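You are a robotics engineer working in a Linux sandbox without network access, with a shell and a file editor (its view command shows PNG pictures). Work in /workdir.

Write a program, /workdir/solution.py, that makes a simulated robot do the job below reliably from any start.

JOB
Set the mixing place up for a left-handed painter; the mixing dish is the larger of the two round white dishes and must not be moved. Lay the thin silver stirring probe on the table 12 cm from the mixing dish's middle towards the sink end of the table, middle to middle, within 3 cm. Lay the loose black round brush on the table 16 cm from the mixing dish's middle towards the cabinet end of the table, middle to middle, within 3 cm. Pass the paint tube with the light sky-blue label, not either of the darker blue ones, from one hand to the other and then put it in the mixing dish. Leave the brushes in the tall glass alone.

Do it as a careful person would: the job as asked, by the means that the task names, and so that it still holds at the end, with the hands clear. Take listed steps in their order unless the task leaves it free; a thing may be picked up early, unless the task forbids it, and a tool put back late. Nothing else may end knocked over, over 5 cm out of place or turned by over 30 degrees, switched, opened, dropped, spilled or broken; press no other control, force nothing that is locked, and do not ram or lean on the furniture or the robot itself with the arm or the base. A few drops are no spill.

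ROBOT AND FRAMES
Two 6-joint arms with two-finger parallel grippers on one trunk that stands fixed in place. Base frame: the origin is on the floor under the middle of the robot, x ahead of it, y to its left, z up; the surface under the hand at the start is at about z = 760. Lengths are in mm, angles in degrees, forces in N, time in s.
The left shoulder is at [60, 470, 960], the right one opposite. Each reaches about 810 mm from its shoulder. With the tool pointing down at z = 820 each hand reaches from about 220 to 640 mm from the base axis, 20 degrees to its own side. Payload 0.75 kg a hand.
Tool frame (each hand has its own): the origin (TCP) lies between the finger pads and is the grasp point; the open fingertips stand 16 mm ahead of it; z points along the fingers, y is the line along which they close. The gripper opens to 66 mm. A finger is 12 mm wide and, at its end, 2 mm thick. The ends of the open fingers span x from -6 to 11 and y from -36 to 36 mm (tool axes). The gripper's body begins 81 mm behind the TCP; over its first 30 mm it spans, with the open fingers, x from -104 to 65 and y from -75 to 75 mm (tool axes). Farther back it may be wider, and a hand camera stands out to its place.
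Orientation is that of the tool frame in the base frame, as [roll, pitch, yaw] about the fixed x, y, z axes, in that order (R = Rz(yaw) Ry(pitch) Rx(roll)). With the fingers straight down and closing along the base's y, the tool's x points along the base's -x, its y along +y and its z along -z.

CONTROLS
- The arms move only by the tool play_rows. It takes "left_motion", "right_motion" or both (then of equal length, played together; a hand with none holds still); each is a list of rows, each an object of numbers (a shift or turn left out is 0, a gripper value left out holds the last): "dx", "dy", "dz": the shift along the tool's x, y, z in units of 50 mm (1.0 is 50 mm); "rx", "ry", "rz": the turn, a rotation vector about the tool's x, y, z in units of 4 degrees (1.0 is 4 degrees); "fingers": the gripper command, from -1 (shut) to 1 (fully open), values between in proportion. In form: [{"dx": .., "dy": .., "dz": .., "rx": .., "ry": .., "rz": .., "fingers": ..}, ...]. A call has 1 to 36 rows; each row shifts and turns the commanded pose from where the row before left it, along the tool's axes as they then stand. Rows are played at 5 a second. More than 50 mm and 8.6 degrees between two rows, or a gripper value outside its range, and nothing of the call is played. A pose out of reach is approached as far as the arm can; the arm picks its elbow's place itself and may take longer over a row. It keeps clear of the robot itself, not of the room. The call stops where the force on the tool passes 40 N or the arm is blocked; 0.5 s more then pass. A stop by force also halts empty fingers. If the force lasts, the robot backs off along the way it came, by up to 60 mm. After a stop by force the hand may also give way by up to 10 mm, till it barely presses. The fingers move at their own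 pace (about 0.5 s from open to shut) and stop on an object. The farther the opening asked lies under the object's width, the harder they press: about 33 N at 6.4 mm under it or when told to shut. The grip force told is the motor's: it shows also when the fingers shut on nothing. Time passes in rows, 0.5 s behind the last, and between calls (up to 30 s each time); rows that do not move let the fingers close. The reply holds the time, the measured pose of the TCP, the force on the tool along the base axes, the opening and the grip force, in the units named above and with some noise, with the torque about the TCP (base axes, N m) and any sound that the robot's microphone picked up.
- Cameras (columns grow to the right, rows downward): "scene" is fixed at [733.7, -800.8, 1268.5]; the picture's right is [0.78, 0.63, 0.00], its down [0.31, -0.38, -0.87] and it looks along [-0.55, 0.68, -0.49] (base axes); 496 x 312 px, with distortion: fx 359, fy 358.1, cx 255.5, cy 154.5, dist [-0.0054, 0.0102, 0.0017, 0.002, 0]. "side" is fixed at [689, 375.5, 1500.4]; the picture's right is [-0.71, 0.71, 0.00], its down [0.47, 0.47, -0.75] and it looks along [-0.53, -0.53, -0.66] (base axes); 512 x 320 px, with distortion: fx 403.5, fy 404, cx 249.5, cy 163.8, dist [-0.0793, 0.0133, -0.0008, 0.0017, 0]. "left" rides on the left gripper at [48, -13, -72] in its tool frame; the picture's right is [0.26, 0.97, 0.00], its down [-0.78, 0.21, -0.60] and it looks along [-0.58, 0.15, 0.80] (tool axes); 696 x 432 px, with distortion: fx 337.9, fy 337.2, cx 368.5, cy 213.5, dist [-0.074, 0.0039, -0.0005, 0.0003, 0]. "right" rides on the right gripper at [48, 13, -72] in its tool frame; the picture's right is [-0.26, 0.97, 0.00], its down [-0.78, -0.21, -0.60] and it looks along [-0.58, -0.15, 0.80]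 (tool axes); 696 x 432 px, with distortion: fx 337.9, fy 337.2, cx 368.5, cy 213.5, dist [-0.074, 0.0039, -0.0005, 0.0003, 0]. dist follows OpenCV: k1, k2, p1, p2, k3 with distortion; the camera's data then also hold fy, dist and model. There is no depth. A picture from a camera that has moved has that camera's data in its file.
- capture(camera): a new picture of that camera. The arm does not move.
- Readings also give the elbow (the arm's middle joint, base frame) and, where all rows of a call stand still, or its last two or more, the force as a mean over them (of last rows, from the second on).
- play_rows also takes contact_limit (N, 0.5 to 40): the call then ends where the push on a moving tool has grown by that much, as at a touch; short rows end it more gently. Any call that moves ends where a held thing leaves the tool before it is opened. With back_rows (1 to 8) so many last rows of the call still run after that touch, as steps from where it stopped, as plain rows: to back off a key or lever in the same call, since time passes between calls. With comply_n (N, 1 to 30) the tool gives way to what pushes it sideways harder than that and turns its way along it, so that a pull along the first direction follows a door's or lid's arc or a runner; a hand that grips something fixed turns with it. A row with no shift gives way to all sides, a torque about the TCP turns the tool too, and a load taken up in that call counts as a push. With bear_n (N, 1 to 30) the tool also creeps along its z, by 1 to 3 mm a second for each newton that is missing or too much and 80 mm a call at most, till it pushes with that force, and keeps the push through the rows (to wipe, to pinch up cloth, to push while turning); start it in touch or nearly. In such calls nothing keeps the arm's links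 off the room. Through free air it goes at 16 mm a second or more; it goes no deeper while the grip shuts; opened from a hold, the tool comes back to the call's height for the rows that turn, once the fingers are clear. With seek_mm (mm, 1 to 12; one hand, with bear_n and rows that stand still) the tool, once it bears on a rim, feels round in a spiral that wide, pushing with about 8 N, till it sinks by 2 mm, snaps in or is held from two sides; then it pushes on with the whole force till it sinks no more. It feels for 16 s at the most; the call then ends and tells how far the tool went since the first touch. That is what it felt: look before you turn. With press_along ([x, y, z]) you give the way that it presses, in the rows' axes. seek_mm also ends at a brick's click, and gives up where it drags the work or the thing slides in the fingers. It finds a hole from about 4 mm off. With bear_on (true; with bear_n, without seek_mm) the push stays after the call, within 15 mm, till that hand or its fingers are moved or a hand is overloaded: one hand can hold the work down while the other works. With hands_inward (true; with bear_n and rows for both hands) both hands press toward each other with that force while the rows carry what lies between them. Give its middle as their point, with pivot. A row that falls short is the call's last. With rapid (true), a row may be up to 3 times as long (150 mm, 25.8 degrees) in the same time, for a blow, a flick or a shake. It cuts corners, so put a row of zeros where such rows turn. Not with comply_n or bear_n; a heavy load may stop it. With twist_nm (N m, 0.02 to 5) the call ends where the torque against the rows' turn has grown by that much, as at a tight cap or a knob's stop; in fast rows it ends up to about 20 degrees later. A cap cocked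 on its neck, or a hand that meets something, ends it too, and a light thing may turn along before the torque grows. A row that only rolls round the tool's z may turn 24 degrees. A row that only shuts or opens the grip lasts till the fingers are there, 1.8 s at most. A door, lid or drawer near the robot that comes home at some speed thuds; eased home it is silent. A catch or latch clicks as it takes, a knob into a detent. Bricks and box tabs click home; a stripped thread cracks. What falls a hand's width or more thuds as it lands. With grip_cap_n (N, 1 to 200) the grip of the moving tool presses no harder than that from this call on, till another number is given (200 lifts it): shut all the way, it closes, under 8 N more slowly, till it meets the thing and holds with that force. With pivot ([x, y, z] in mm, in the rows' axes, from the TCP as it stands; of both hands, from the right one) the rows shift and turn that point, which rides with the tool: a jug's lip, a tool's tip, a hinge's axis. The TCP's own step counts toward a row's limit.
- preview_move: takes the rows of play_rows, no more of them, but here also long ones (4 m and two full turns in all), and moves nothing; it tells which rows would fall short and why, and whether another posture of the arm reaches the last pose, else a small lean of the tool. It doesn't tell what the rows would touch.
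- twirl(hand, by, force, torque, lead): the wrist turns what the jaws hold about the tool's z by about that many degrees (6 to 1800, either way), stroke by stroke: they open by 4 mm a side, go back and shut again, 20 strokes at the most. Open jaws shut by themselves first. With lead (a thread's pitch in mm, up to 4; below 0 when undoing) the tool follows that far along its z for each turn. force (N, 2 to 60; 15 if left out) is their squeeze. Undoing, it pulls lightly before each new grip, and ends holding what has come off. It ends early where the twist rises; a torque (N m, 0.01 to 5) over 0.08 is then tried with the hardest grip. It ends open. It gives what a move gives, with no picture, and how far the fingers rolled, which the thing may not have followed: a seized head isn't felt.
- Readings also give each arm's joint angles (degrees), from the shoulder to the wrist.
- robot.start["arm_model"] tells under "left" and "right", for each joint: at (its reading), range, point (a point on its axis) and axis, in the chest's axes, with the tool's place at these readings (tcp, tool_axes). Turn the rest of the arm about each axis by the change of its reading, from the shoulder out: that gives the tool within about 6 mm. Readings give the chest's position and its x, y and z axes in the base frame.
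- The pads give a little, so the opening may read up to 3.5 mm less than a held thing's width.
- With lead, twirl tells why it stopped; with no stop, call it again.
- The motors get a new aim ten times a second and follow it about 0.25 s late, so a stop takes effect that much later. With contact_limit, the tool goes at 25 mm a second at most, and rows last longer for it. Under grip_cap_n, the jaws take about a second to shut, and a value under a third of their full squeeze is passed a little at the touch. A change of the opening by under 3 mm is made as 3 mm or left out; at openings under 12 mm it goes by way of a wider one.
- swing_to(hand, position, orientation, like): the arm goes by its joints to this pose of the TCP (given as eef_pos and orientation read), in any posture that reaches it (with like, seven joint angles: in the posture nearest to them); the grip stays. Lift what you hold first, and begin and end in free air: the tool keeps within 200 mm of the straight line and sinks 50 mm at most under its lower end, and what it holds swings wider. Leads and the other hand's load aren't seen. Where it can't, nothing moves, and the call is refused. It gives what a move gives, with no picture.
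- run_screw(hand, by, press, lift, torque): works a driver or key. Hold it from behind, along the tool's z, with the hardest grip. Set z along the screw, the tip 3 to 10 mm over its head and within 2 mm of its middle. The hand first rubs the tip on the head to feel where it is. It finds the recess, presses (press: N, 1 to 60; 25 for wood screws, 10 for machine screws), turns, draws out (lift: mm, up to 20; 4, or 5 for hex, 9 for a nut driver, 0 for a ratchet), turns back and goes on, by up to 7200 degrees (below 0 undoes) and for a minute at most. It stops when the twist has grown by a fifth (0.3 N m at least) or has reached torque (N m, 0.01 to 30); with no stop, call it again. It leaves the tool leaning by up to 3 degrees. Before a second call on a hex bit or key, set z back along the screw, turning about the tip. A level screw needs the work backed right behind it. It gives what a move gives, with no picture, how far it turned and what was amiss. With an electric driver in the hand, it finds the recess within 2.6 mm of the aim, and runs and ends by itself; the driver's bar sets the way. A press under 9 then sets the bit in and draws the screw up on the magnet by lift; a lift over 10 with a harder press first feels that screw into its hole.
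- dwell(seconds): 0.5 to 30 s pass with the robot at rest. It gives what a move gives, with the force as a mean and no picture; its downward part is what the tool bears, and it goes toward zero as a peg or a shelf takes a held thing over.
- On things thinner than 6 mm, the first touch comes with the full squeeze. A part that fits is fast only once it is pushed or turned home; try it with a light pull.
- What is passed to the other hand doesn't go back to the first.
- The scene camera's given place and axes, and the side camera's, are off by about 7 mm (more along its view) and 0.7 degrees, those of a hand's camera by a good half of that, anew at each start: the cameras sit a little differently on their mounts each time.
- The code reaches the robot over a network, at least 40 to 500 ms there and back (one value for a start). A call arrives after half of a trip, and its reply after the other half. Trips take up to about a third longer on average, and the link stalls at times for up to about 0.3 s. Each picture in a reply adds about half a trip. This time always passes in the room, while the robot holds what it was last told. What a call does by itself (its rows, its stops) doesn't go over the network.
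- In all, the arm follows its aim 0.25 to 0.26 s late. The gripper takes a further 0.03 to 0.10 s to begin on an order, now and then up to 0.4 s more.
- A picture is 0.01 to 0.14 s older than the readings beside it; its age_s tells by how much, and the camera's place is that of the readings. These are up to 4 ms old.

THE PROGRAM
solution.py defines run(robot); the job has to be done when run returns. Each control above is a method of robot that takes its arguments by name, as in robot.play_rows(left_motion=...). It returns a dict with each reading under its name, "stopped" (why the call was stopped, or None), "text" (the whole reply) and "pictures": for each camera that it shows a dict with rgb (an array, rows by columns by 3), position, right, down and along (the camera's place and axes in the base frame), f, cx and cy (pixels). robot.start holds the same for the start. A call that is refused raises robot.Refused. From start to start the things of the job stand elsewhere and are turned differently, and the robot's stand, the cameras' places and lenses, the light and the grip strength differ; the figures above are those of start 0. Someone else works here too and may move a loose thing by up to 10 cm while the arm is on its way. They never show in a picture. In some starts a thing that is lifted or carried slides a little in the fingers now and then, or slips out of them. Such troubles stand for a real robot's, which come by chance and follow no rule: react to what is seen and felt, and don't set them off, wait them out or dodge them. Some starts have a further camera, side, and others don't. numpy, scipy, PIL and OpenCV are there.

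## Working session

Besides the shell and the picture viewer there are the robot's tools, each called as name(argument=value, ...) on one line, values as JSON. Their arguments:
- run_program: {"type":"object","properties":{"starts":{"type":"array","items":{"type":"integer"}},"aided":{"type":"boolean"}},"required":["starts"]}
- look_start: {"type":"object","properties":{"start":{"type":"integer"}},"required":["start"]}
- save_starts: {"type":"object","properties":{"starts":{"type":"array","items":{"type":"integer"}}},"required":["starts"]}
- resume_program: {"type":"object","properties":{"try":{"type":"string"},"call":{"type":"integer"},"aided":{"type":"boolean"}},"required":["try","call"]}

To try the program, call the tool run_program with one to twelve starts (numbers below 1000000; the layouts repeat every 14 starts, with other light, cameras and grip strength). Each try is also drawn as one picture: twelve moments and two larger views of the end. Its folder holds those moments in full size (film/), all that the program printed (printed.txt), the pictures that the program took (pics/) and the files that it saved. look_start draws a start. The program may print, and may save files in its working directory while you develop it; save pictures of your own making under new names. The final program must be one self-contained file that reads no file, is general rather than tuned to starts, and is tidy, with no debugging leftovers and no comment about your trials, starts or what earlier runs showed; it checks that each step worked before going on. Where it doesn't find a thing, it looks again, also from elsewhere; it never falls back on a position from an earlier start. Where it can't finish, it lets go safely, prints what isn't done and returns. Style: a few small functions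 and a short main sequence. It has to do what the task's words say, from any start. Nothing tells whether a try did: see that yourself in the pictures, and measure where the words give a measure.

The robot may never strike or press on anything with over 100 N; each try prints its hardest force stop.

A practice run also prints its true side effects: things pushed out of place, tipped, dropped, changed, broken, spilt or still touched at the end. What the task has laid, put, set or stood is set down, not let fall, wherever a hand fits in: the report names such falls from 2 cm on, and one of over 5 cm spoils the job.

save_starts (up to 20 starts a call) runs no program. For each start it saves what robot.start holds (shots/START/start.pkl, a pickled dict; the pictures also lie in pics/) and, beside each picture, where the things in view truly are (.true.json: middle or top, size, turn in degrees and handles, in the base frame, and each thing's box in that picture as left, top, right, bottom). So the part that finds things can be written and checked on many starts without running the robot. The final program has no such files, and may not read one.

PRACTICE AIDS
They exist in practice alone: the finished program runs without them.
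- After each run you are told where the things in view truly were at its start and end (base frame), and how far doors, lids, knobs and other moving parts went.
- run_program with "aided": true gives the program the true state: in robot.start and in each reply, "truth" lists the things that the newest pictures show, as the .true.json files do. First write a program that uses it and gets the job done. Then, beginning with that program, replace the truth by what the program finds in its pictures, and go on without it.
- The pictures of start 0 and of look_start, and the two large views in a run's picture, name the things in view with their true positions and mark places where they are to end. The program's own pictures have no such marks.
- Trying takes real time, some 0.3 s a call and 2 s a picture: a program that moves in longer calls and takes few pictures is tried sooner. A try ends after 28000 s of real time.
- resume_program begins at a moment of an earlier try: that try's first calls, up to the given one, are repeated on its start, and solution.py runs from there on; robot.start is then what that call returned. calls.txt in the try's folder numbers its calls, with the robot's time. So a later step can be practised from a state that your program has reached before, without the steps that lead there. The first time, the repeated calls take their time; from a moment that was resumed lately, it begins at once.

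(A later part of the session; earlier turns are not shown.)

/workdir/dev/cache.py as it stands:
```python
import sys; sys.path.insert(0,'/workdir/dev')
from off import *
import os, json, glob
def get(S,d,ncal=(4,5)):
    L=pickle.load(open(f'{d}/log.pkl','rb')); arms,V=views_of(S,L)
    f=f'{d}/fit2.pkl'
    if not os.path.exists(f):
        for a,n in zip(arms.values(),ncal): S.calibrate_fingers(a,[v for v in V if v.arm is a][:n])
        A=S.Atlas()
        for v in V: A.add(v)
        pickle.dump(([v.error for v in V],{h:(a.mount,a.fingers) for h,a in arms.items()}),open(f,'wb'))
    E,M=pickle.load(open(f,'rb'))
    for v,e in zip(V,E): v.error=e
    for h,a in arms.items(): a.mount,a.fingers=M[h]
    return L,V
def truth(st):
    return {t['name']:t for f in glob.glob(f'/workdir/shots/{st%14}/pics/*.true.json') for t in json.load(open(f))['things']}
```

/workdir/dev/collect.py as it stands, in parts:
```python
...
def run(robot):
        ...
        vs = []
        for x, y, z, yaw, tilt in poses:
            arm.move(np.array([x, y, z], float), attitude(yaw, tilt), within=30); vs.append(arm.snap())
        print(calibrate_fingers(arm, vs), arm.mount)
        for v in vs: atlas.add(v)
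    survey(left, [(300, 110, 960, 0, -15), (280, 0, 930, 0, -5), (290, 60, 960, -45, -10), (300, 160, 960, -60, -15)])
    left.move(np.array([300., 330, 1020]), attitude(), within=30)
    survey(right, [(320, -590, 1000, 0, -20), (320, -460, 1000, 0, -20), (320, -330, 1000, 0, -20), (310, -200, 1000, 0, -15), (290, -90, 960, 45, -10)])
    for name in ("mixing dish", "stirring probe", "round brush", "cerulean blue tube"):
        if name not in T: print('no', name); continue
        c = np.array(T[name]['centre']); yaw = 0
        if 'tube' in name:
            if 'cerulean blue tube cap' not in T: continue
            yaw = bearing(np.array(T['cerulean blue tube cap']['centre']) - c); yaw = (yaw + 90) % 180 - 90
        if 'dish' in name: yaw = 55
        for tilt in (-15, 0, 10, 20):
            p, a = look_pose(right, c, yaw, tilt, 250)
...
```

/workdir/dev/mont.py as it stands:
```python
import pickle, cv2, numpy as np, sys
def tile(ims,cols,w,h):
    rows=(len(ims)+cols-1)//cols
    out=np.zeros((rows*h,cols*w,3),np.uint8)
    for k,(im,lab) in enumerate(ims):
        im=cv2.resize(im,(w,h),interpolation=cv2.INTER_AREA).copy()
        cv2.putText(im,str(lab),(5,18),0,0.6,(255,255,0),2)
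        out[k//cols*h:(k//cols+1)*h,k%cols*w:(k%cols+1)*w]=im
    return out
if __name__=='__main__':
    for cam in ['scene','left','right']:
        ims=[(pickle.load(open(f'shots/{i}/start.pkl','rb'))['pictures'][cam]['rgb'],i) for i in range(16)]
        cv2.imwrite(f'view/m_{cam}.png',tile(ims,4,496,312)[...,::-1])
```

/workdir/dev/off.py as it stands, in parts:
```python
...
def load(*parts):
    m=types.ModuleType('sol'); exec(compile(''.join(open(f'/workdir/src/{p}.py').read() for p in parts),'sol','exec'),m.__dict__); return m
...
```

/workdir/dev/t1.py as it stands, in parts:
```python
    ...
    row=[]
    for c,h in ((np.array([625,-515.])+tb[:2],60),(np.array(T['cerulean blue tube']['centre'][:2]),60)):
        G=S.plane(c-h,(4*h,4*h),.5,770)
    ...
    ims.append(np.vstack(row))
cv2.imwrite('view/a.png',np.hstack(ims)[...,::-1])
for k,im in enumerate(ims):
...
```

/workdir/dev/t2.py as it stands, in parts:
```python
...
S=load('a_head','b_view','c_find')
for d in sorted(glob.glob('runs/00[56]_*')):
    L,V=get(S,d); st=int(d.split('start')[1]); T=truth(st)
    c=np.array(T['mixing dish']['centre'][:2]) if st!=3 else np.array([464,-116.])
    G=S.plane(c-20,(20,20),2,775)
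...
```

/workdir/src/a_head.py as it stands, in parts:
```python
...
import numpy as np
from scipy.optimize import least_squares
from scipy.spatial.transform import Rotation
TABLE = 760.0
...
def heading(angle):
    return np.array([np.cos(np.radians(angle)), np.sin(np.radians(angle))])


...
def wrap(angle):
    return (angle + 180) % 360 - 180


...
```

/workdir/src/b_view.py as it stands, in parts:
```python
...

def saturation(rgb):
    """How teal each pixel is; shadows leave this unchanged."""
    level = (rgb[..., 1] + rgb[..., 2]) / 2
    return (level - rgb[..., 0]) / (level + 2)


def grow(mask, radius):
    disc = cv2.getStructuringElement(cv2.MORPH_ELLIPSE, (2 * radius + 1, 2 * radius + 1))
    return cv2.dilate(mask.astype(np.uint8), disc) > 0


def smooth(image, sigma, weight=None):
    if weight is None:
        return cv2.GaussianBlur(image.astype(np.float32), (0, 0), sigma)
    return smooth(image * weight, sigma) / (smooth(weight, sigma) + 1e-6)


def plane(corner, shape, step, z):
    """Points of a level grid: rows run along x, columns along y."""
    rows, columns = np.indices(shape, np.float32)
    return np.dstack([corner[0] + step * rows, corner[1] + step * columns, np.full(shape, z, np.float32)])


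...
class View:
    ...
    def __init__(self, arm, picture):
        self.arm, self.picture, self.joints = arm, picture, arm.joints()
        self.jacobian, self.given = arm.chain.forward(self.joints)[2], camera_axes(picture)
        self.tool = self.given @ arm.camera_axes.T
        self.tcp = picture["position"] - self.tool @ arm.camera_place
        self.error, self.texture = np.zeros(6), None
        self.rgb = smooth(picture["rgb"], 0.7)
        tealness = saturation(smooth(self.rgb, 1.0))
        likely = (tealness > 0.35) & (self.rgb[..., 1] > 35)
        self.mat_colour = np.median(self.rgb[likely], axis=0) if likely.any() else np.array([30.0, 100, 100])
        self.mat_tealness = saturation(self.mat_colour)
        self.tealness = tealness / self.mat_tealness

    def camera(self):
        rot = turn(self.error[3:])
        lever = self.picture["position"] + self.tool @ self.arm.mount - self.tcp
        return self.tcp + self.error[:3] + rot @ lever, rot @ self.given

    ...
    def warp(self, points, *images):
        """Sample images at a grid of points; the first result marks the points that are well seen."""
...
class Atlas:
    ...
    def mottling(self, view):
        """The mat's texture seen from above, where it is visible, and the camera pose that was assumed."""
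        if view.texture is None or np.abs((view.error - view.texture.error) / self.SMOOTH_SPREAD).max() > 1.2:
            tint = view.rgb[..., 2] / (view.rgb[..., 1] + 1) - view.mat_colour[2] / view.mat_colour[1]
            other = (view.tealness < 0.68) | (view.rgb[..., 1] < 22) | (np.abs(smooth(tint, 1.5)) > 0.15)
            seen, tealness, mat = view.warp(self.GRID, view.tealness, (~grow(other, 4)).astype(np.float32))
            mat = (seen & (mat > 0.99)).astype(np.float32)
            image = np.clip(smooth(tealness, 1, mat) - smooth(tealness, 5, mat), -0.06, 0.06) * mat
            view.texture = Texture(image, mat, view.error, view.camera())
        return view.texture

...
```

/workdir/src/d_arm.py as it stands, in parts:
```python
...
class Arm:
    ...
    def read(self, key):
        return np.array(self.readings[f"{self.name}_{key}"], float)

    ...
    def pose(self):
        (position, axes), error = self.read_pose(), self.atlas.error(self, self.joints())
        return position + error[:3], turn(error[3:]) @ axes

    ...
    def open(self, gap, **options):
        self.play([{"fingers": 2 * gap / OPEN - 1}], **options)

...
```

```bash
cd /workdir; python - <<'E'
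s=open('src/b_view.py').read()
old=s[s.index('        self.rgb = smooth(picture["rgb"], 0.7)'):s.index('    def camera(self):')]
new='''        rgb = smooth(picture["rgb"], 0.7)
        likely = (saturation(rgb) > 0.4) & (rgb[..., 1] > 35)
        mat = np.median(rgb[likely], axis=0) if likely.mean() > 0.03 else MAT_COLOUR
        self.rgb = rgb * (MAT_COLOUR / mat).astype(np.float32)
        self.tealness = saturation(smooth(self.rgb, 1.0)) / saturation(MAT_COLOUR)

'''
s=s.replace(old,new).replace('view.mat_colour[2] / view.mat_colour[1]','MAT_COLOUR[2] / MAT_COLOUR[1]')
s=s.replace('''def saturation(rgb):''','''MAT_COLOUR = np.array([41.0, 100.0, 104.0], np.float32)     # every picture is balanced to show the mat like this


def saturation(rgb):''')
open('src/b_view.py','w').write(s)
E
cat > src/c_find.py <<'E'
# ---------------------------------------------------------------- finding things

MAT, WARM, DARK, LIGHT, SKY = range(5)
GROUND = [MAT, WARM]


def ramp(value, low, high):
    return np.clip((value - low) / (high - low), 0, 1)


def colours(view):
    """For each pixel, its shares in the five kinds of colour."""
    red, green, blue = cv2.split(view.rgb + 1)
    hue = (green - red) / np.maximum(blue - red, 1)
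    sky = ramp(hue, 0.35, 0.5) * ramp(hue, 0.84, 0.76) * ramp(1 - red / blue, 0.12, 0.24) * ramp(blue, 60, 90)
    teal = ramp(saturation(view.rgb), 0.24, 0.42) * ramp(green, 15, 30) * ramp(hue, 0.4, 0.6) * (1 - sky)
    warm = ramp(blue / green, 0.9, 0.8) * ramp(green, 25, 45) * (1 - sky - teal)
    light = ramp(green, 45, 85) * (1 - sky - teal - warm)
    return [teal, warm, 1 - sky - teal - warm - light, light, sky]


def mosaic(views, corner, shape, step, z):
    """The colours on a level grid, each point from the nearest view that shows it; all zero where none does."""
    grid = plane(corner, shape, step, z)
    result, nearest = np.zeros((*shape, 5), np.float32), np.full(shape, np.inf)
    for view in views:
        seen, *shares = view.warp(grid, *colours(view))
        distance = np.linalg.norm(grid - view.camera()[0], axis=-1)
        better = seen & (distance < nearest)
        result[better], nearest[better] = np.dstack(shares)[better], distance[better]
    return result


Place = namedtuple("Place", "middle angle")


class Thing:
    """How a thing looks from above: its outline, and the colours of the stretches along it."""

    UNSEEN = 0.25

    def __init__(self, name, height, outline, stretches, around=GROUND):
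        self.name, self.z, self.outline = name, TABLE + height, np.transpose(outline)
        self.half_length, self.half_width = self.outline.max(axis=1)
        self.radius = int(self.half_length) + 12
        along, across = np.indices((2 * self.radius + 1,) * 2) - self.radius
        inside = (np.abs(across) <= self.half_width_at(along)) & (np.abs(along) <= self.half_length)
        parts = [(inside & (along >= low) & (along < high), kinds, share) for low, high, kinds, share in stretches]
        parts.append((grow(inside, 9) & ~grow(inside, 1), around, 1.0))
        self.costs = np.zeros((*inside.shape, 5), np.float32)
        for mask, kinds, share in parts:
            self.costs[mask] = (~np.isin(range(5), kinds) - self.UNSEEN) * share / mask.sum()
        used = self.costs.any(axis=2)
        self.points, self.point_costs = np.c_[along[used], across[used]], self.costs[used]

    def half_width_at(self, along):
        return np.interp(along, *self.outline)

    def rough_places(self, image, corner, step, count=4):
        """The places where the look fits best, at any angle."""
        size = 2 * int(self.radius / step) + 1
        shape = [cv2.getOptimalDFTSize(side + size) for side in image.shape[:2]]
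        spectrum = fft.rfft2(image, shape, axes=(0, 1))
        costs = cv2.GaussianBlur(self.costs, (0, 0), step / 2) * step ** 2
        best, angles = np.zeros(image.shape[:2], np.float32), np.zeros(image.shape[:2])
        for angle in np.arange(0, 360, 360 if self.half_length == self.half_width else 360 / self.half_length):
            transform = cv2.getRotationMatrix2D((self.radius,) * 2, angle + 180, 1 / step)
            kernel = cv2.warpAffine(costs, transform + [0, 0, size // 2 - self.radius], (size, size))
            cost = fft.irfft2((spectrum * fft.rfft2(kernel, shape, axes=(0, 1))).sum(axis=2), shape)
            cost = cost[size // 2:, size // 2:][:best.shape[0], :best.shape[1]]
            angles[cost < best], best = angle, np.minimum(best, cost)
        places = []
        for _ in range(count):
            cell = np.unravel_index(best.argmin(), best.shape)
            places.append(Place(corner + step * np.array(cell), angles[cell]))
            cv2.circle(best, cell[::-1], int(25 / step), 1.0, -1)
        return places

    def fit(self, views, place):
        """Refine a place; also gives the misfit (0 to 2) of what is seen of the thing, and the share seen."""
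        corner = place.middle - self.radius - 15
        image = mosaic(views, corner, (2 * self.radius + 31,) * 2, 1.0, self.z)
        layers = [smooth(image[..., kind], 0.8) for kind in range(5)]

        def sample(pose):
            ahead = heading(place.angle + pose[2] * 57 / self.half_length)
            cells = place.middle + pose[:2] - corner + self.points @ [ahead, [-ahead[1], ahead[0]]]
            return np.hstack([cv2.remap(layer, cells[:, None, ::-1].astype(np.float32), None, cv2.INTER_LINEAR)
                              for layer in layers])

        best = minimize(lambda pose: np.vdot(sample(pose), self.point_costs), np.zeros(3), method="Nelder-Mead",
                        options={"initial_simplex": np.vstack([np.zeros(3), 3 * np.eye(3)]), "xatol": 0.15, "fatol": 1e-3})
        seen = sample(best.x).sum(axis=1) @ np.ptp(self.point_costs, axis=1) / 2
        place = Place(place.middle + best.x[:2], wrap(place.angle + best.x[2] * 57 / self.half_length))
        return place, best.fun / max(seen, 1e-3) + 2 * self.UNSEEN, seen

    def find(self, views, low, high, step=2.5):
        """The thing's place within a rectangle of the table, or None."""
        corner = np.array(low) - self.radius
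        shape = tuple(((np.array(high) + self.radius - corner) / step).astype(int))
        image = mosaic(views, corner, shape, step, self.z)
        fits = [self.fit(views, place) for place in self.rough_places(image, corner, step)]
        self.fits = fits
        fits = [(misfit, place) for place, misfit, seen in fits if seen > 0.85 and misfit < 0.5]
        return min(fits, key=lambda fit: fit[0])[1] if fits else None


DISH = Thing("mixing dish", 25, [(51 * np.cos(a), 51 * np.sin(a)) for a in np.linspace(np.pi, 0, 41)],
             [(-52, 52, [LIGHT, SKY], 1.0)], around=GROUND + [DARK])
PROBE = Thing("stirring probe", 3.5, [(-70, 3), (20, 3), (30, 1), (70, 0.5)],
              [(-70, 25, [LIGHT], 0.8), (25, 71, [LIGHT, DARK, SKY], 0.2)])
BRUSH = Thing("round brush", 4, [(-91, 1.5), (-20, 3.5), (45, 3.5), (80, 3), (91, 1)],
              [(-91, 42, [DARK], 0.7), (44, 72, [LIGHT], 0.15), (74, 92, [WARM, LIGHT], 0.15)])
TUBE = Thing("sky-blue tube", 8, [(-42, 14.5), (-25, 11), (0, 10), (28, 9.5), (30, 6), (35, 6), (36, 8), (42, 8)],
             [(-42, 10, [LIGHT], 0.55), (14, 27, [SKY], 0.3), (29, 43, [LIGHT, DARK], 0.15)])


E
sed -i 's/^from scipy.optimize import least_squares/from scipy import fft\nfrom scipy.optimize import least_squares, minimize/' src/a_head.py
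rm runs/*/fit2.pkl
cat > dev/t3.py <<'E'
from cache import *
S=load('a_head','b_view','c_find')
N={'mixing dish':S.DISH,'stirring probe':S.PROBE,'round brush':S.BRUSH,'cerulean blue tube':S.TUBE}
for d in sorted(glob.glob('runs/00[56]_*')):
    L,V=get(S,d); st=int(d.split('start')[1]); T=truth(st)
    vs=V[:9] if '006' in d else V[:2]+V[4:6]
    print(d,[v.arm.mount for v in (V[0],V[-1])])
    for n,th in N.items():
        t=time.time(); p=th.find(vs,(200,-650),(600,220))
        print('  ',n[:6],None if p is None else (p.middle-T[n]['centre'][:2],round(p.angle,1)),[(round(float(m),2),round(float(s),2)) for _,m,s in th.fits],round(time.time()-t,1))
E
python dev/t3.py
```

```text
runs/005_start16 [array([ 0.9,  3.5, -0.8]), array([  1.6,   6.4, -17.8])]
   mixing None [(0.08, 0.8), (0.05, 0.16), (0.05, 0.15), (0.05, 0.16)] 1.1
   stirri (array([2., 1.]), np.float64(0.0)) [(0.29, 1.0), (0.03, 0.23), (0.03, 0.23), (0.03, 0.22)] 1.4
   round  (array([ 1.5, -0. ]), np.float64(0.3)) [(0.2, 1.0), (0.03, 0.24), (0.04, 0.24), (0.09, 0.25)] 1.9
   cerule (array([ 1.4, -0.6]), np.float64(58.0)) [(0.25, 1.0), (0.04, 0.22), (0.03, 0.23), (0.03, 0.2)] 0.8
runs/005_start3 [array([ 2.8,  0. , -2.7]), array([3.2, 1.4, 0.8])]
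   mixing (array([ 1.2, -0.7]), np.float64(-1.2)) [(0.18, 1.0), (0.06, 0.17), (0.07, 0.12), (0.11, 0.13)] 0.8
   stirri (array([ 2.3, -1.5]), np.float64(0.0)) [(0.19, 1.0), (0.06, 0.23), (0.29, 1.0), (0.41, 0.33)] 1.2
   round  (array([ 0.9, -1. ]), np.float64(0.0)) [(0.12, 1.0), (0.03, 0.2), (0.02, 0.19), (0.13, 0.98)] 1.9
   cerule (array([ 2.4, -3.6]), np.float64(-65.3)) [(0.13, 1.0), (0.06, 0.25), (0.03, 0.23), (0.03, 0.19)] 0.8
runs/005_start8 [array([-5.3, -1.5,  3.7]), array([ 4.9,  0.6, -2.7])]
   mixing (array([ 8.1, -0.5]), np.float64(-0.0)) [(0.12, 1.0), (0.05, 0.15), (0.14, 0.14), (0.14, 0.15)] 0.9
   stirri (array([10. ,  0.7]), np.float64(0.7)) [(0.24, 1.0), (0.33, 1.0), (0.05, 0.25), (0.03, 0.23)] 1.2
   round  (array([8.6, 1.5]), np.float64(0.4)) [(0.34, 1.0), (0.03, 0.24), (0.05, 0.23), (0.05, 0.21)] 1.8
   cerule (array([10.4,  0.7]), np.float64(-63.8)) [(0.21, 1.0), (0.05, 0.26), (0.04, 0.25), (0.06, 0.26)] 0.9
runs/005_start9 [array([-3.2,  0.4,  0.4]), array([-2.7, -1. , -0.2])]
   mixing (array([-3., -3.]), np.float64(0.0)) [(0.11, 1.0), (0.12, 0.19), (0.07, 0.17), (0.07, 0.15)] 0.8
   stirri (array([-4.5, -4. ]), np.float64(0.0)) [(0.12, 1.0), (0.24, 1.0), (0.11, 0.95), (0.03, 0.24)] 1.3
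   round  (array([-6., -2.]), np.float64(0.0)) [(0.23, 1.0), (0.06, 0.27), (0.17, 0.29), (0.06, 0.27)] 1.8
   cerule (array([-7.2, -3.9]), np.float64(-146.2)) [(0.36, 1.0), (0.07, 0.26), (0.04, 0.26), (0.1, 0.26)] 0.8
runs/006_start20 [array([ 2.1, -4.8,  4. ]), array([ 3.2, -4.2,  0.9])]
   mixing (array([2.3, 1.2]), np.float64(3.6)) [(0.13, 1.0), (0.11, 0.08), (0.47, 0.26), (0.09, 0.09)] 1.4
   stirri (array([3.2, 1.1]), np.float64(0.4)) [(0.21, 1.0), (0.31, 1.0), (0.22, 0.47), (0.21, 0.47)] 1.8
   round  (array([1.5, 2. ]), np.float64(0.0)) [(0.26, 1.0), (0.01, 0.16), (0.02, 0.23), (0.02, 0.23)] 2.4
   cerule (array([6. , 1.6]), np.float64(-21.5)) [(0.15, 1.0), (0.63, 1.0), (0.41, 0.25), (0.22, 0.04)] 1.3
runs/006_start21 [array([-0.8, -0.6,  0.1]), array([-0.6, -1.8,  2.9])]
   mixing (array([ 0.8, -2.4]), np.float64(1.0)) [(0.21, 1.0), (0.65, 1.0), (0.17, 0.12), (0.5, 0.0)] 1.4
   stirri (array([-0.3, -2.9]), np.float64(-0.6)) [(0.13, 1.0), (0.25, 1.0), (0.13, 0.96), (0.25, 0.97)] 1.8
   round  (array([-3.5, -1.1]), np.float64(-0.9)) [(0.15, 1.0), (0.36, 1.0), (0.07, 0.09), (0.36, 0.19)] 2.6
   cerule (array([-4.2, -1.6]), np.float64(169.6)) [(0.39, 1.0), (0.05, 0.13), (1.01, 1.0), (0.33, 0.03)] 1.5
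runs/006_start22 [array([-1.3,  1.7, -5.3]), array([-1. , -0.5,  0.6])]
   mixing (array([10.5,  0.5]), np.float64(0.0)) [(0.15, 1.0), (0.13, 0.16), (0.1, 0.14), (0.1, 0.09)] 1.3
   stirri (array([12.5, -0.5]), np.float64(0.0)) [(0.2, 1.0), (0.29, 1.0), (0.03, 0.2), (0.05, 0.22)] 2.0
   round  (array([10.8, -0.5]), np.float64(0.0)) [(0.06, 0.28), (0.07, 0.27), (0.07, 0.27), (0.34, 1.0)] 2.8
   cerule (array([12.4, -1.2]), np.float64(-64.4)) [(0.2, 1.0), (0.04, 0.24), (0.08, 0.25), (0.05, 0.24)] 1.4
runs/006_start23 [array([-3.2, -3.8,  5. ]), array([ 1.9,  2.3, -1.6])]
   mixing (array([-3., -2.]), np.float64(-0.1)) [(0.12, 1.0), (0.11, 0.13), (1.02, 0.97), (0.57, 0.39)] 1.6
   stirri (array([-9.5, -2.5]), np.float64(-0.0)) [(0.15, 1.0), (0.27, 1.0), (0.11, 0.91), (0.05, 0.17)] 1.8
   round  (array([-5., -1.]), np.float64(-0.0)) [(0.2, 1.0), (0.15, 0.31), (0.02, 0.23), (0.02, 0.23)] 2.5
   cerule (array([-4.4, -2.1]), np.float64(-146.7)) [(0.06, 0.32), (0.07, 0.32), (0.33, 0.46), (0.4, 1.0)] 1.3
runs/006_start24 [array([-0.2,  0.6, -3.9]), array([ 0.8,  2. , -1.1])]
   mixing (array([-0.5, -1. ]), np.float64(0.0)) [(0.08, 1.0), (0.14, 0.14), (0.08, 0.12), (0.09, 0.09)] 1.3
   stirri (array([-0.1, -1. ]), np.float64(-0.0)) [(0.18, 1.0), (0.04, 0.23), (0.04, 0.22), (0.04, 0.23)] 1.9
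   round  None [(0.46, 0.53), (0.09, 0.25), (0.06, 0.21), (0.03, 0.18)] 2.7
   cerule (array([ 1.2, -2. ]), np.float64(137.6)) [(0.27, 0.9), (0.11, 0.25), (0.04, 0.21), (0.05, 0.2)] 1.3
runs/006_start25 [array([-5.4, -3.2,  5.3]), array([-4.1,  3.6,  3.3])]
   mixing (array([2.5, 1.9]), np.float64(3.4)) [(0.12, 1.0), (0.11, 0.15), (0.09, 0.09), (0.05, 0.11)] 1.4
   stirri (array([2.2, 2.8]), np.float64(0.7)) [(0.17, 1.0), (0.27, 1.0), (0.16, 0.94), (0.11, 0.17)] 2.0
   round  (array([4. , 2.9]), np.float64(-0.5)) [(0.24, 1.0), (0.11, 0.25), (0.39, 0.5), (0.03, 0.19)] 2.6
   cerule (array([2.6, 4.3]), np.float64(126.2)) [(0.19, 1.0), (0.07, 0.25), (0.09, 0.21), (0.09, 0.23)] 1.3
runs/006_start26 [array([-0.9,  0.8, -2.1]), array([-3.6, -1.5, -0.3])]
   mixing (array([-0.5, -1.8]), np.float64(1.8)) [(0.15, 1.0), (0.61, 1.0), (0.63, 1.0), (0.13, 0.13)] 1.4
   stirri (array([-0.9, -2. ]), np.float64(0.0)) [(0.24, 1.0), (0.03, 0.22), (0.06, 0.24), (0.08, 0.21)] 1.8
   round  (array([-2. , -1.6]), np.float64(-0.5)) [(0.29, 1.0), (0.05, 0.3), (0.1, 0.31), (0.03, 0.26)] 2.6
   cerule (array([-2.2, -3.4]), np.float64(-112.2)) [(0.13, 1.0), (0.05, 0.31), (0.05, 0.27), (0.05, 0.27)] 1.3
```

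```bash
cd /workdir; python - <<'E'
s=open('src/c_find.py').read()
s=s.replace('''        image = mosaic(views, corner, shape, step, self.z)
        fits =''','''        image = mosaic(views, corner, shape, step, self.z)
        image[..., MAT] += 1 - image.sum(axis=2)
        fits =''')
open('src/c_find.py','w').write(s)
E
cat > dev/t4.py <<'E'
from cache import *
import cv2
S=load('a_head','b_view','c_find')
PAL=np.array([[0,110,0],[230,140,0],[120,0,0],[255,255,255],[0,100,255]])
N={'stirring probe':S.PROBE,'round brush':S.BRUSH,'cerulean blue tube':S.TUBE,'mixing dish':S.DISH}
acc={n:[] for n in N}; accr={n:[] for n in N}
for d in sorted(glob.glob('runs/006_*')):
    L,V=get(S,d); st=int(d.split('start')[1]); T=truth(st); o=[]
    for n,th in N.items():
        p=th.find(V[:9],(200,-650),(600,220)); o.append(n[:4]+str([round(float(m),2) for _,m,s in th.fits]))
        for v in V[9:]:
            q,m,s=th.fit([v],p)
            if s>0.5:
                a=S.heading(p.angle); dd=q.middle-p.middle; o.append(f'({dd@a:.1f},{dd@[-a[1],a[0]]:.1f},{S.wrap(q.angle-p.angle):.0f}|{m:.2f} {s:.2f} z{v.tcp[2]:.0f})')
            if s>0.95:
                h=55 if 'dish' in n else 20; i,j=np.meshgrid(np.arange(-h,h,.25),np.arange(-100,100,.25),indexing='ij'); a=S.heading(q.angle)
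                P=np.dstack([q.middle[0]+j*a[0]-i*a[1],q.middle[1]+j*a[1]+i*a[0],0*i+th.z]); w=v.warp(P,v.rgb,*S.colours(v)); acc[n].append(np.dstack(w[2:])@PAL); accr[n].append(w[1])
        o.append('\n  ')
    print(st,*o)
rows=[]
for n,th in N.items():
    im=np.hstack([np.mean(acc[n],0),np.mean(accr[n],0)]).astype(np.uint8).copy(); h=im.shape[0]//2
    for x0 in (400,1200):
        for sg in(1,-1): cv2.polylines(im,[np.c_[x0+4*th.outline[0],h+sg*4*th.outline[1]].astype(np.int32)],False,(255,0,255),1)
        for x in range(-100,100,10): im[:6,x0+4*x]=255
    rows.append(im)
cv2.imwrite('view/a.png',np.vstack(rows)[...,::-1])
E
python dev/t4.py
```

```text
20 stir[0.21, 0.31, 0.2, 0.07] (2.2,0.0,-0|0.30 1.00 z901) (-2.0,1.0,-0|0.37 0.77 z818) (-4.0,1.0,-0|0.26 0.73 z924) 
   roun[0.26, 0.01, 0.02, 0.02] (1.0,2.6,-1|0.28 0.59 z818) (1.0,-0.0,-0|0.16 1.00 z919) (1.0,-0.0,-0|0.14 0.79 z817) (-1.0,0.1,-1|0.28 0.84 z924) (-0.1,0.6,-1|0.31 0.55 z815) 
   ceru[0.15, 0.63, 0.96, 0.03] (3.1,-0.5,-1|0.24 1.00 z901) (9.7,-0.6,-1|0.39 0.98 z818) (1.5,-0.3,2|0.19 1.00 z919) (8.6,-2.3,12|0.34 0.52 z817) (0.4,-0.2,-1|0.15 1.00 z924) (1.6,-0.6,-1|0.10 0.99 z815) 
   mixi[0.13, 0.09, 0.5, 0.5] (-0.4,-0.3,3|0.10 1.00 z894) 
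  
21 stir[0.13, 0.25, 0.13, 0.25] (-0.9,0.0,-0|0.10 0.63 z910) (0.0,-0.2,0|0.25 1.00 z893) (-3.4,-0.0,1|0.31 0.74 z820) 
   roun[0.15, 0.36, 0.02, 0.01] (-1.8,1.1,-2|0.34 0.86 z893) (1.0,-0.1,0|0.19 1.00 z919) (1.0,0.1,-0|0.22 0.77 z815) (1.9,-0.2,-0|0.20 1.00 z914) (-8.1,0.3,-1|0.29 0.89 z816) 
   ceru[0.39, 0.05, 1.01, 0.33] (1.2,-1.4,-2|0.09 0.50 z919) (-3.7,-0.9,-0|0.23 1.00 z914) (-4.8,-1.2,-1|0.26 0.95 z816) 
   mixi[0.21, 0.65, 0.17, 0.5] (0.4,0.2,2|0.13 1.00 z910) 
  
22 stir[0.2, 0.29, 0.19, 0.43] (5.0,0.0,-0|0.10 1.00 z900) (4.0,0.0,-0|0.26 1.00 z915) (0.9,0.9,-0|0.35 0.82 z821) (3.4,0.0,-0|0.27 0.88 z917) 
   roun[0.34, 0.01, 0.01, 0.01] (8.0,1.9,-3|0.33 0.52 z821) (0.0,0.1,-0|0.19 1.00 z925) (0.1,1.0,-0|0.20 0.81 z816) 
   ceru[0.2, 0.07, 0.5, 0.5] (3.4,0.0,-3|0.16 0.97 z915) (-1.1,0.8,-2|0.14 0.51 z925) (2.7,-0.2,-1|0.12 1.00 z917) (3.9,0.1,-0|0.11 0.96 z817) 
   mixi[0.15, 0.08, 0.09, 0.5] (0.4,-0.7,-2|0.14 1.00 z900) 
  
23 stir[0.15, 0.27, 0.11, 0.5] (7.0,0.0,0|0.10 1.00 z908) (6.0,-0.0,0|0.30 1.00 z896) (2.9,0.7,-1|0.35 0.73 z817) 
   roun[0.2, 0.6, 0.01, 0.5] (-0.1,1.7,-1|0.29 0.74 z896) (0.0,0.0,0|0.22 1.00 z917) (-1.0,0.0,-0|0.35 0.76 z816) 
   ceru[0.4, 0.66, 0.98, 0.08] 
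   mixi[0.12, 0.11, 1.02, 0.57] (-0.9,-0.1,-0|0.08 1.00 z908) 
  
24 stir[0.18, 0.29, 0.19, 0.5] (-0.4,-0.0,0|0.11 0.57 z912) (0.2,-0.0,0|0.30 1.00 z905) (-5.0,0.0,-0|0.35 0.74 z818) (0.0,0.0,0|0.27 0.56 z921) (-0.5,0.6,1|0.28 0.82 z923) 
   roun[0.38, 0.53, 0.01, 0.01] (0.9,0.0,-1|0.14 0.66 z905) (1.0,1.2,-2|0.24 0.52 z818) (0.6,-0.0,-0|0.15 1.00 z921) (1.0,-0.0,-0|0.13 0.77 z818) 
   ceru[0.27, 0.63, 0.99, 1.08] (-1.4,-0.7,2|0.45 1.00 z905) (0.7,-0.5,1|0.31 0.89 z921) (-1.2,-0.4,0|0.36 1.00 z923) (-0.5,-0.3,0|0.42 0.97 z818) 
   mixi[0.08, 0.1, 0.05, 0.5] (0.0,0.0,0|0.08 1.00 z912) 
  
25 stir[0.17, 0.27, 0.16, 0.27] (2.1,-0.0,-1|0.21 1.00 z897) (-1.0,0.0,-1|0.30 0.76 z814) (2.5,-0.0,-1|0.19 1.00 z915) (0.3,0.0,-1|0.11 0.64 z816) 
   roun[0.24, 0.5, 0.01, 0.01] (-2.0,-0.1,0|0.27 0.79 z897) (-0.3,-0.0,1|0.19 1.00 z915) (0.2,0.0,1|0.12 0.78 z816) 
   ceru[0.19, 0.03, 0.5, 0.03] (-3.1,-0.5,1|0.31 1.00 z915) (-2.4,-0.3,0|0.35 1.00 z915) (-4.1,-0.1,1|0.33 0.93 z817) 
   mixi[0.12, 0.08, 0.15, 0.14] (0.1,-0.4,4|0.12 1.00 z893) 
  
26 stir[0.24, 0.34, 0.23, 0.06] (2.2,-0.0,-0|0.31 1.00 z898) (-3.0,0.0,-0|0.36 0.69 z823) (-1.4,0.4,-1|0.17 0.86 z919) (4.0,-0.0,0|0.15 0.96 z921) 
   roun[0.29, 0.62, 0.6, 0.56] (-0.8,0.2,-1|0.23 0.60 z898) (0.8,0.0,0|0.17 1.00 z919) (1.0,0.0,0|0.12 0.74 z818) (3.8,0.0,0|0.31 0.68 z921) (1.0,1.0,-1|0.12 0.59 z822) 
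   ceru[0.13, 0.82, 0.94, 1.0] (-2.3,0.5,-1|0.11 0.78 z919) (-2.5,0.2,-0|0.21 1.00 z921) (-3.3,-0.1,-1|0.23 0.88 z822) 
   mixi[0.15, 0.61, 0.63, 0.09] (0.6,-0.1,4|0.12 1.00 z894) 
  
```

View /workdir/view/a.png

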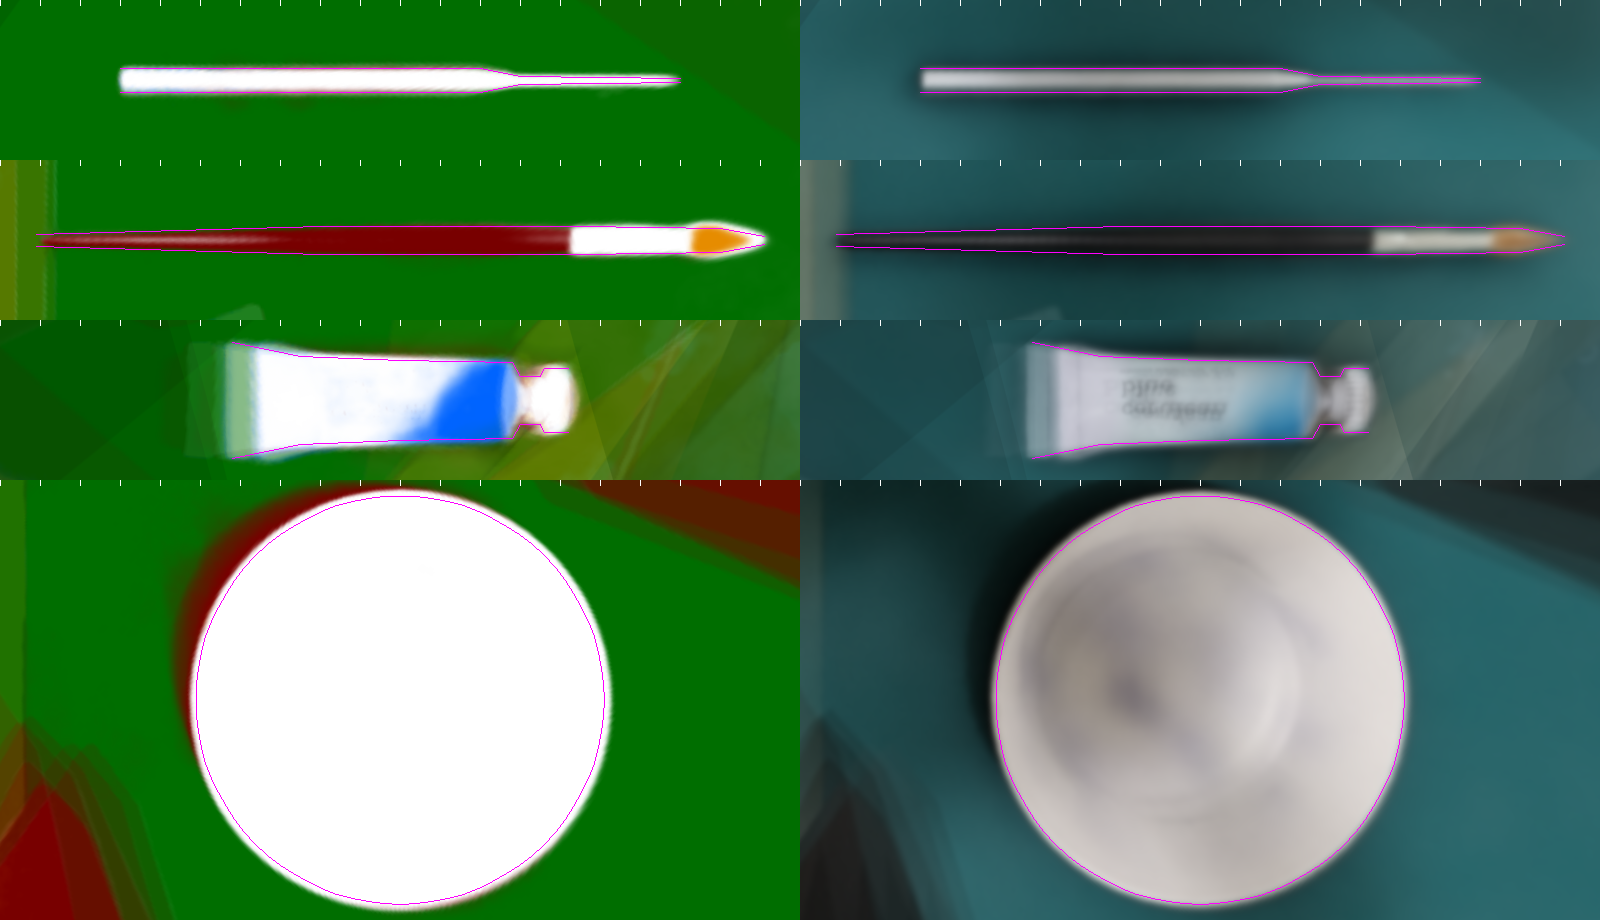

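```bash
cd /workdir; cat > dev/t5.py <<'E'
from cache import *
import cv2
from mont import tile
S=load('a_head','b_view','c_find'); ims=[]
PAL=np.array([[0,110,0],[230,140,0],[120,0,0],[255,255,255],[0,100,255]])
for st,k in ((20,15),(21,15),(24,15),(20,11),(22,11),(23,13)):
    L,V=get(S,f'runs/006_start{st}'); v=V[k]
    ims.append((v.picture['rgb'][60:400,220:580],st)); ims.append(((np.dstack(S.colours(v))@PAL).astype(np.uint8)[60:400,220:580],''))
cv2.imwrite('view/a.png',tile(ims,4,360,340)[...,::-1])
E
python dev/t5.py; python - <<'E'
import json,glob
for st in (0,6,7,9):
    T={t['name']:t for f in glob.glob(f'/workdir/shots/{st}/pics/*.true.json') for t in json.load(open(f))['things']}
    print({k:v for k,v in T['cerulean blue tube'].items()})
E
```

```text
{'name': 'cerulean blue tube', 'centre': [479.0, -298.0, 768.0], 'size': [29.0, 19.0, 77.0], 'yaw': -102.0, 'tilt': 86, 'foot_top_z': [756.0, 780.0], 'box': [55, 119, 84, 164]}
{'name': 'cerulean blue tube', 'centre': [450.0, -258.0, 768.0], 'size': [29.0, 19.0, 77.0], 'yaw': -112.0, 'tilt': 86, 'foot_top_z': [756.0, 780.0], 'box': [-13, 37, 12, 110]}
{'name': 'cerulean blue tube', 'centre': [259.0, -382.0, 768.0], 'size': [29.0, 19.0, 77.0], 'yaw': 79.0, 'tilt': 86, 'foot_top_z': [756.0, 780.0]}
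{'name': 'cerulean blue tube', 'centre': [228.0, -363.0, 768.0], 'size': [29.0, 19.0, 77.0], 'yaw': 123.0, 'tilt': 86, 'foot_top_z': [756.0, 780.0]}
```

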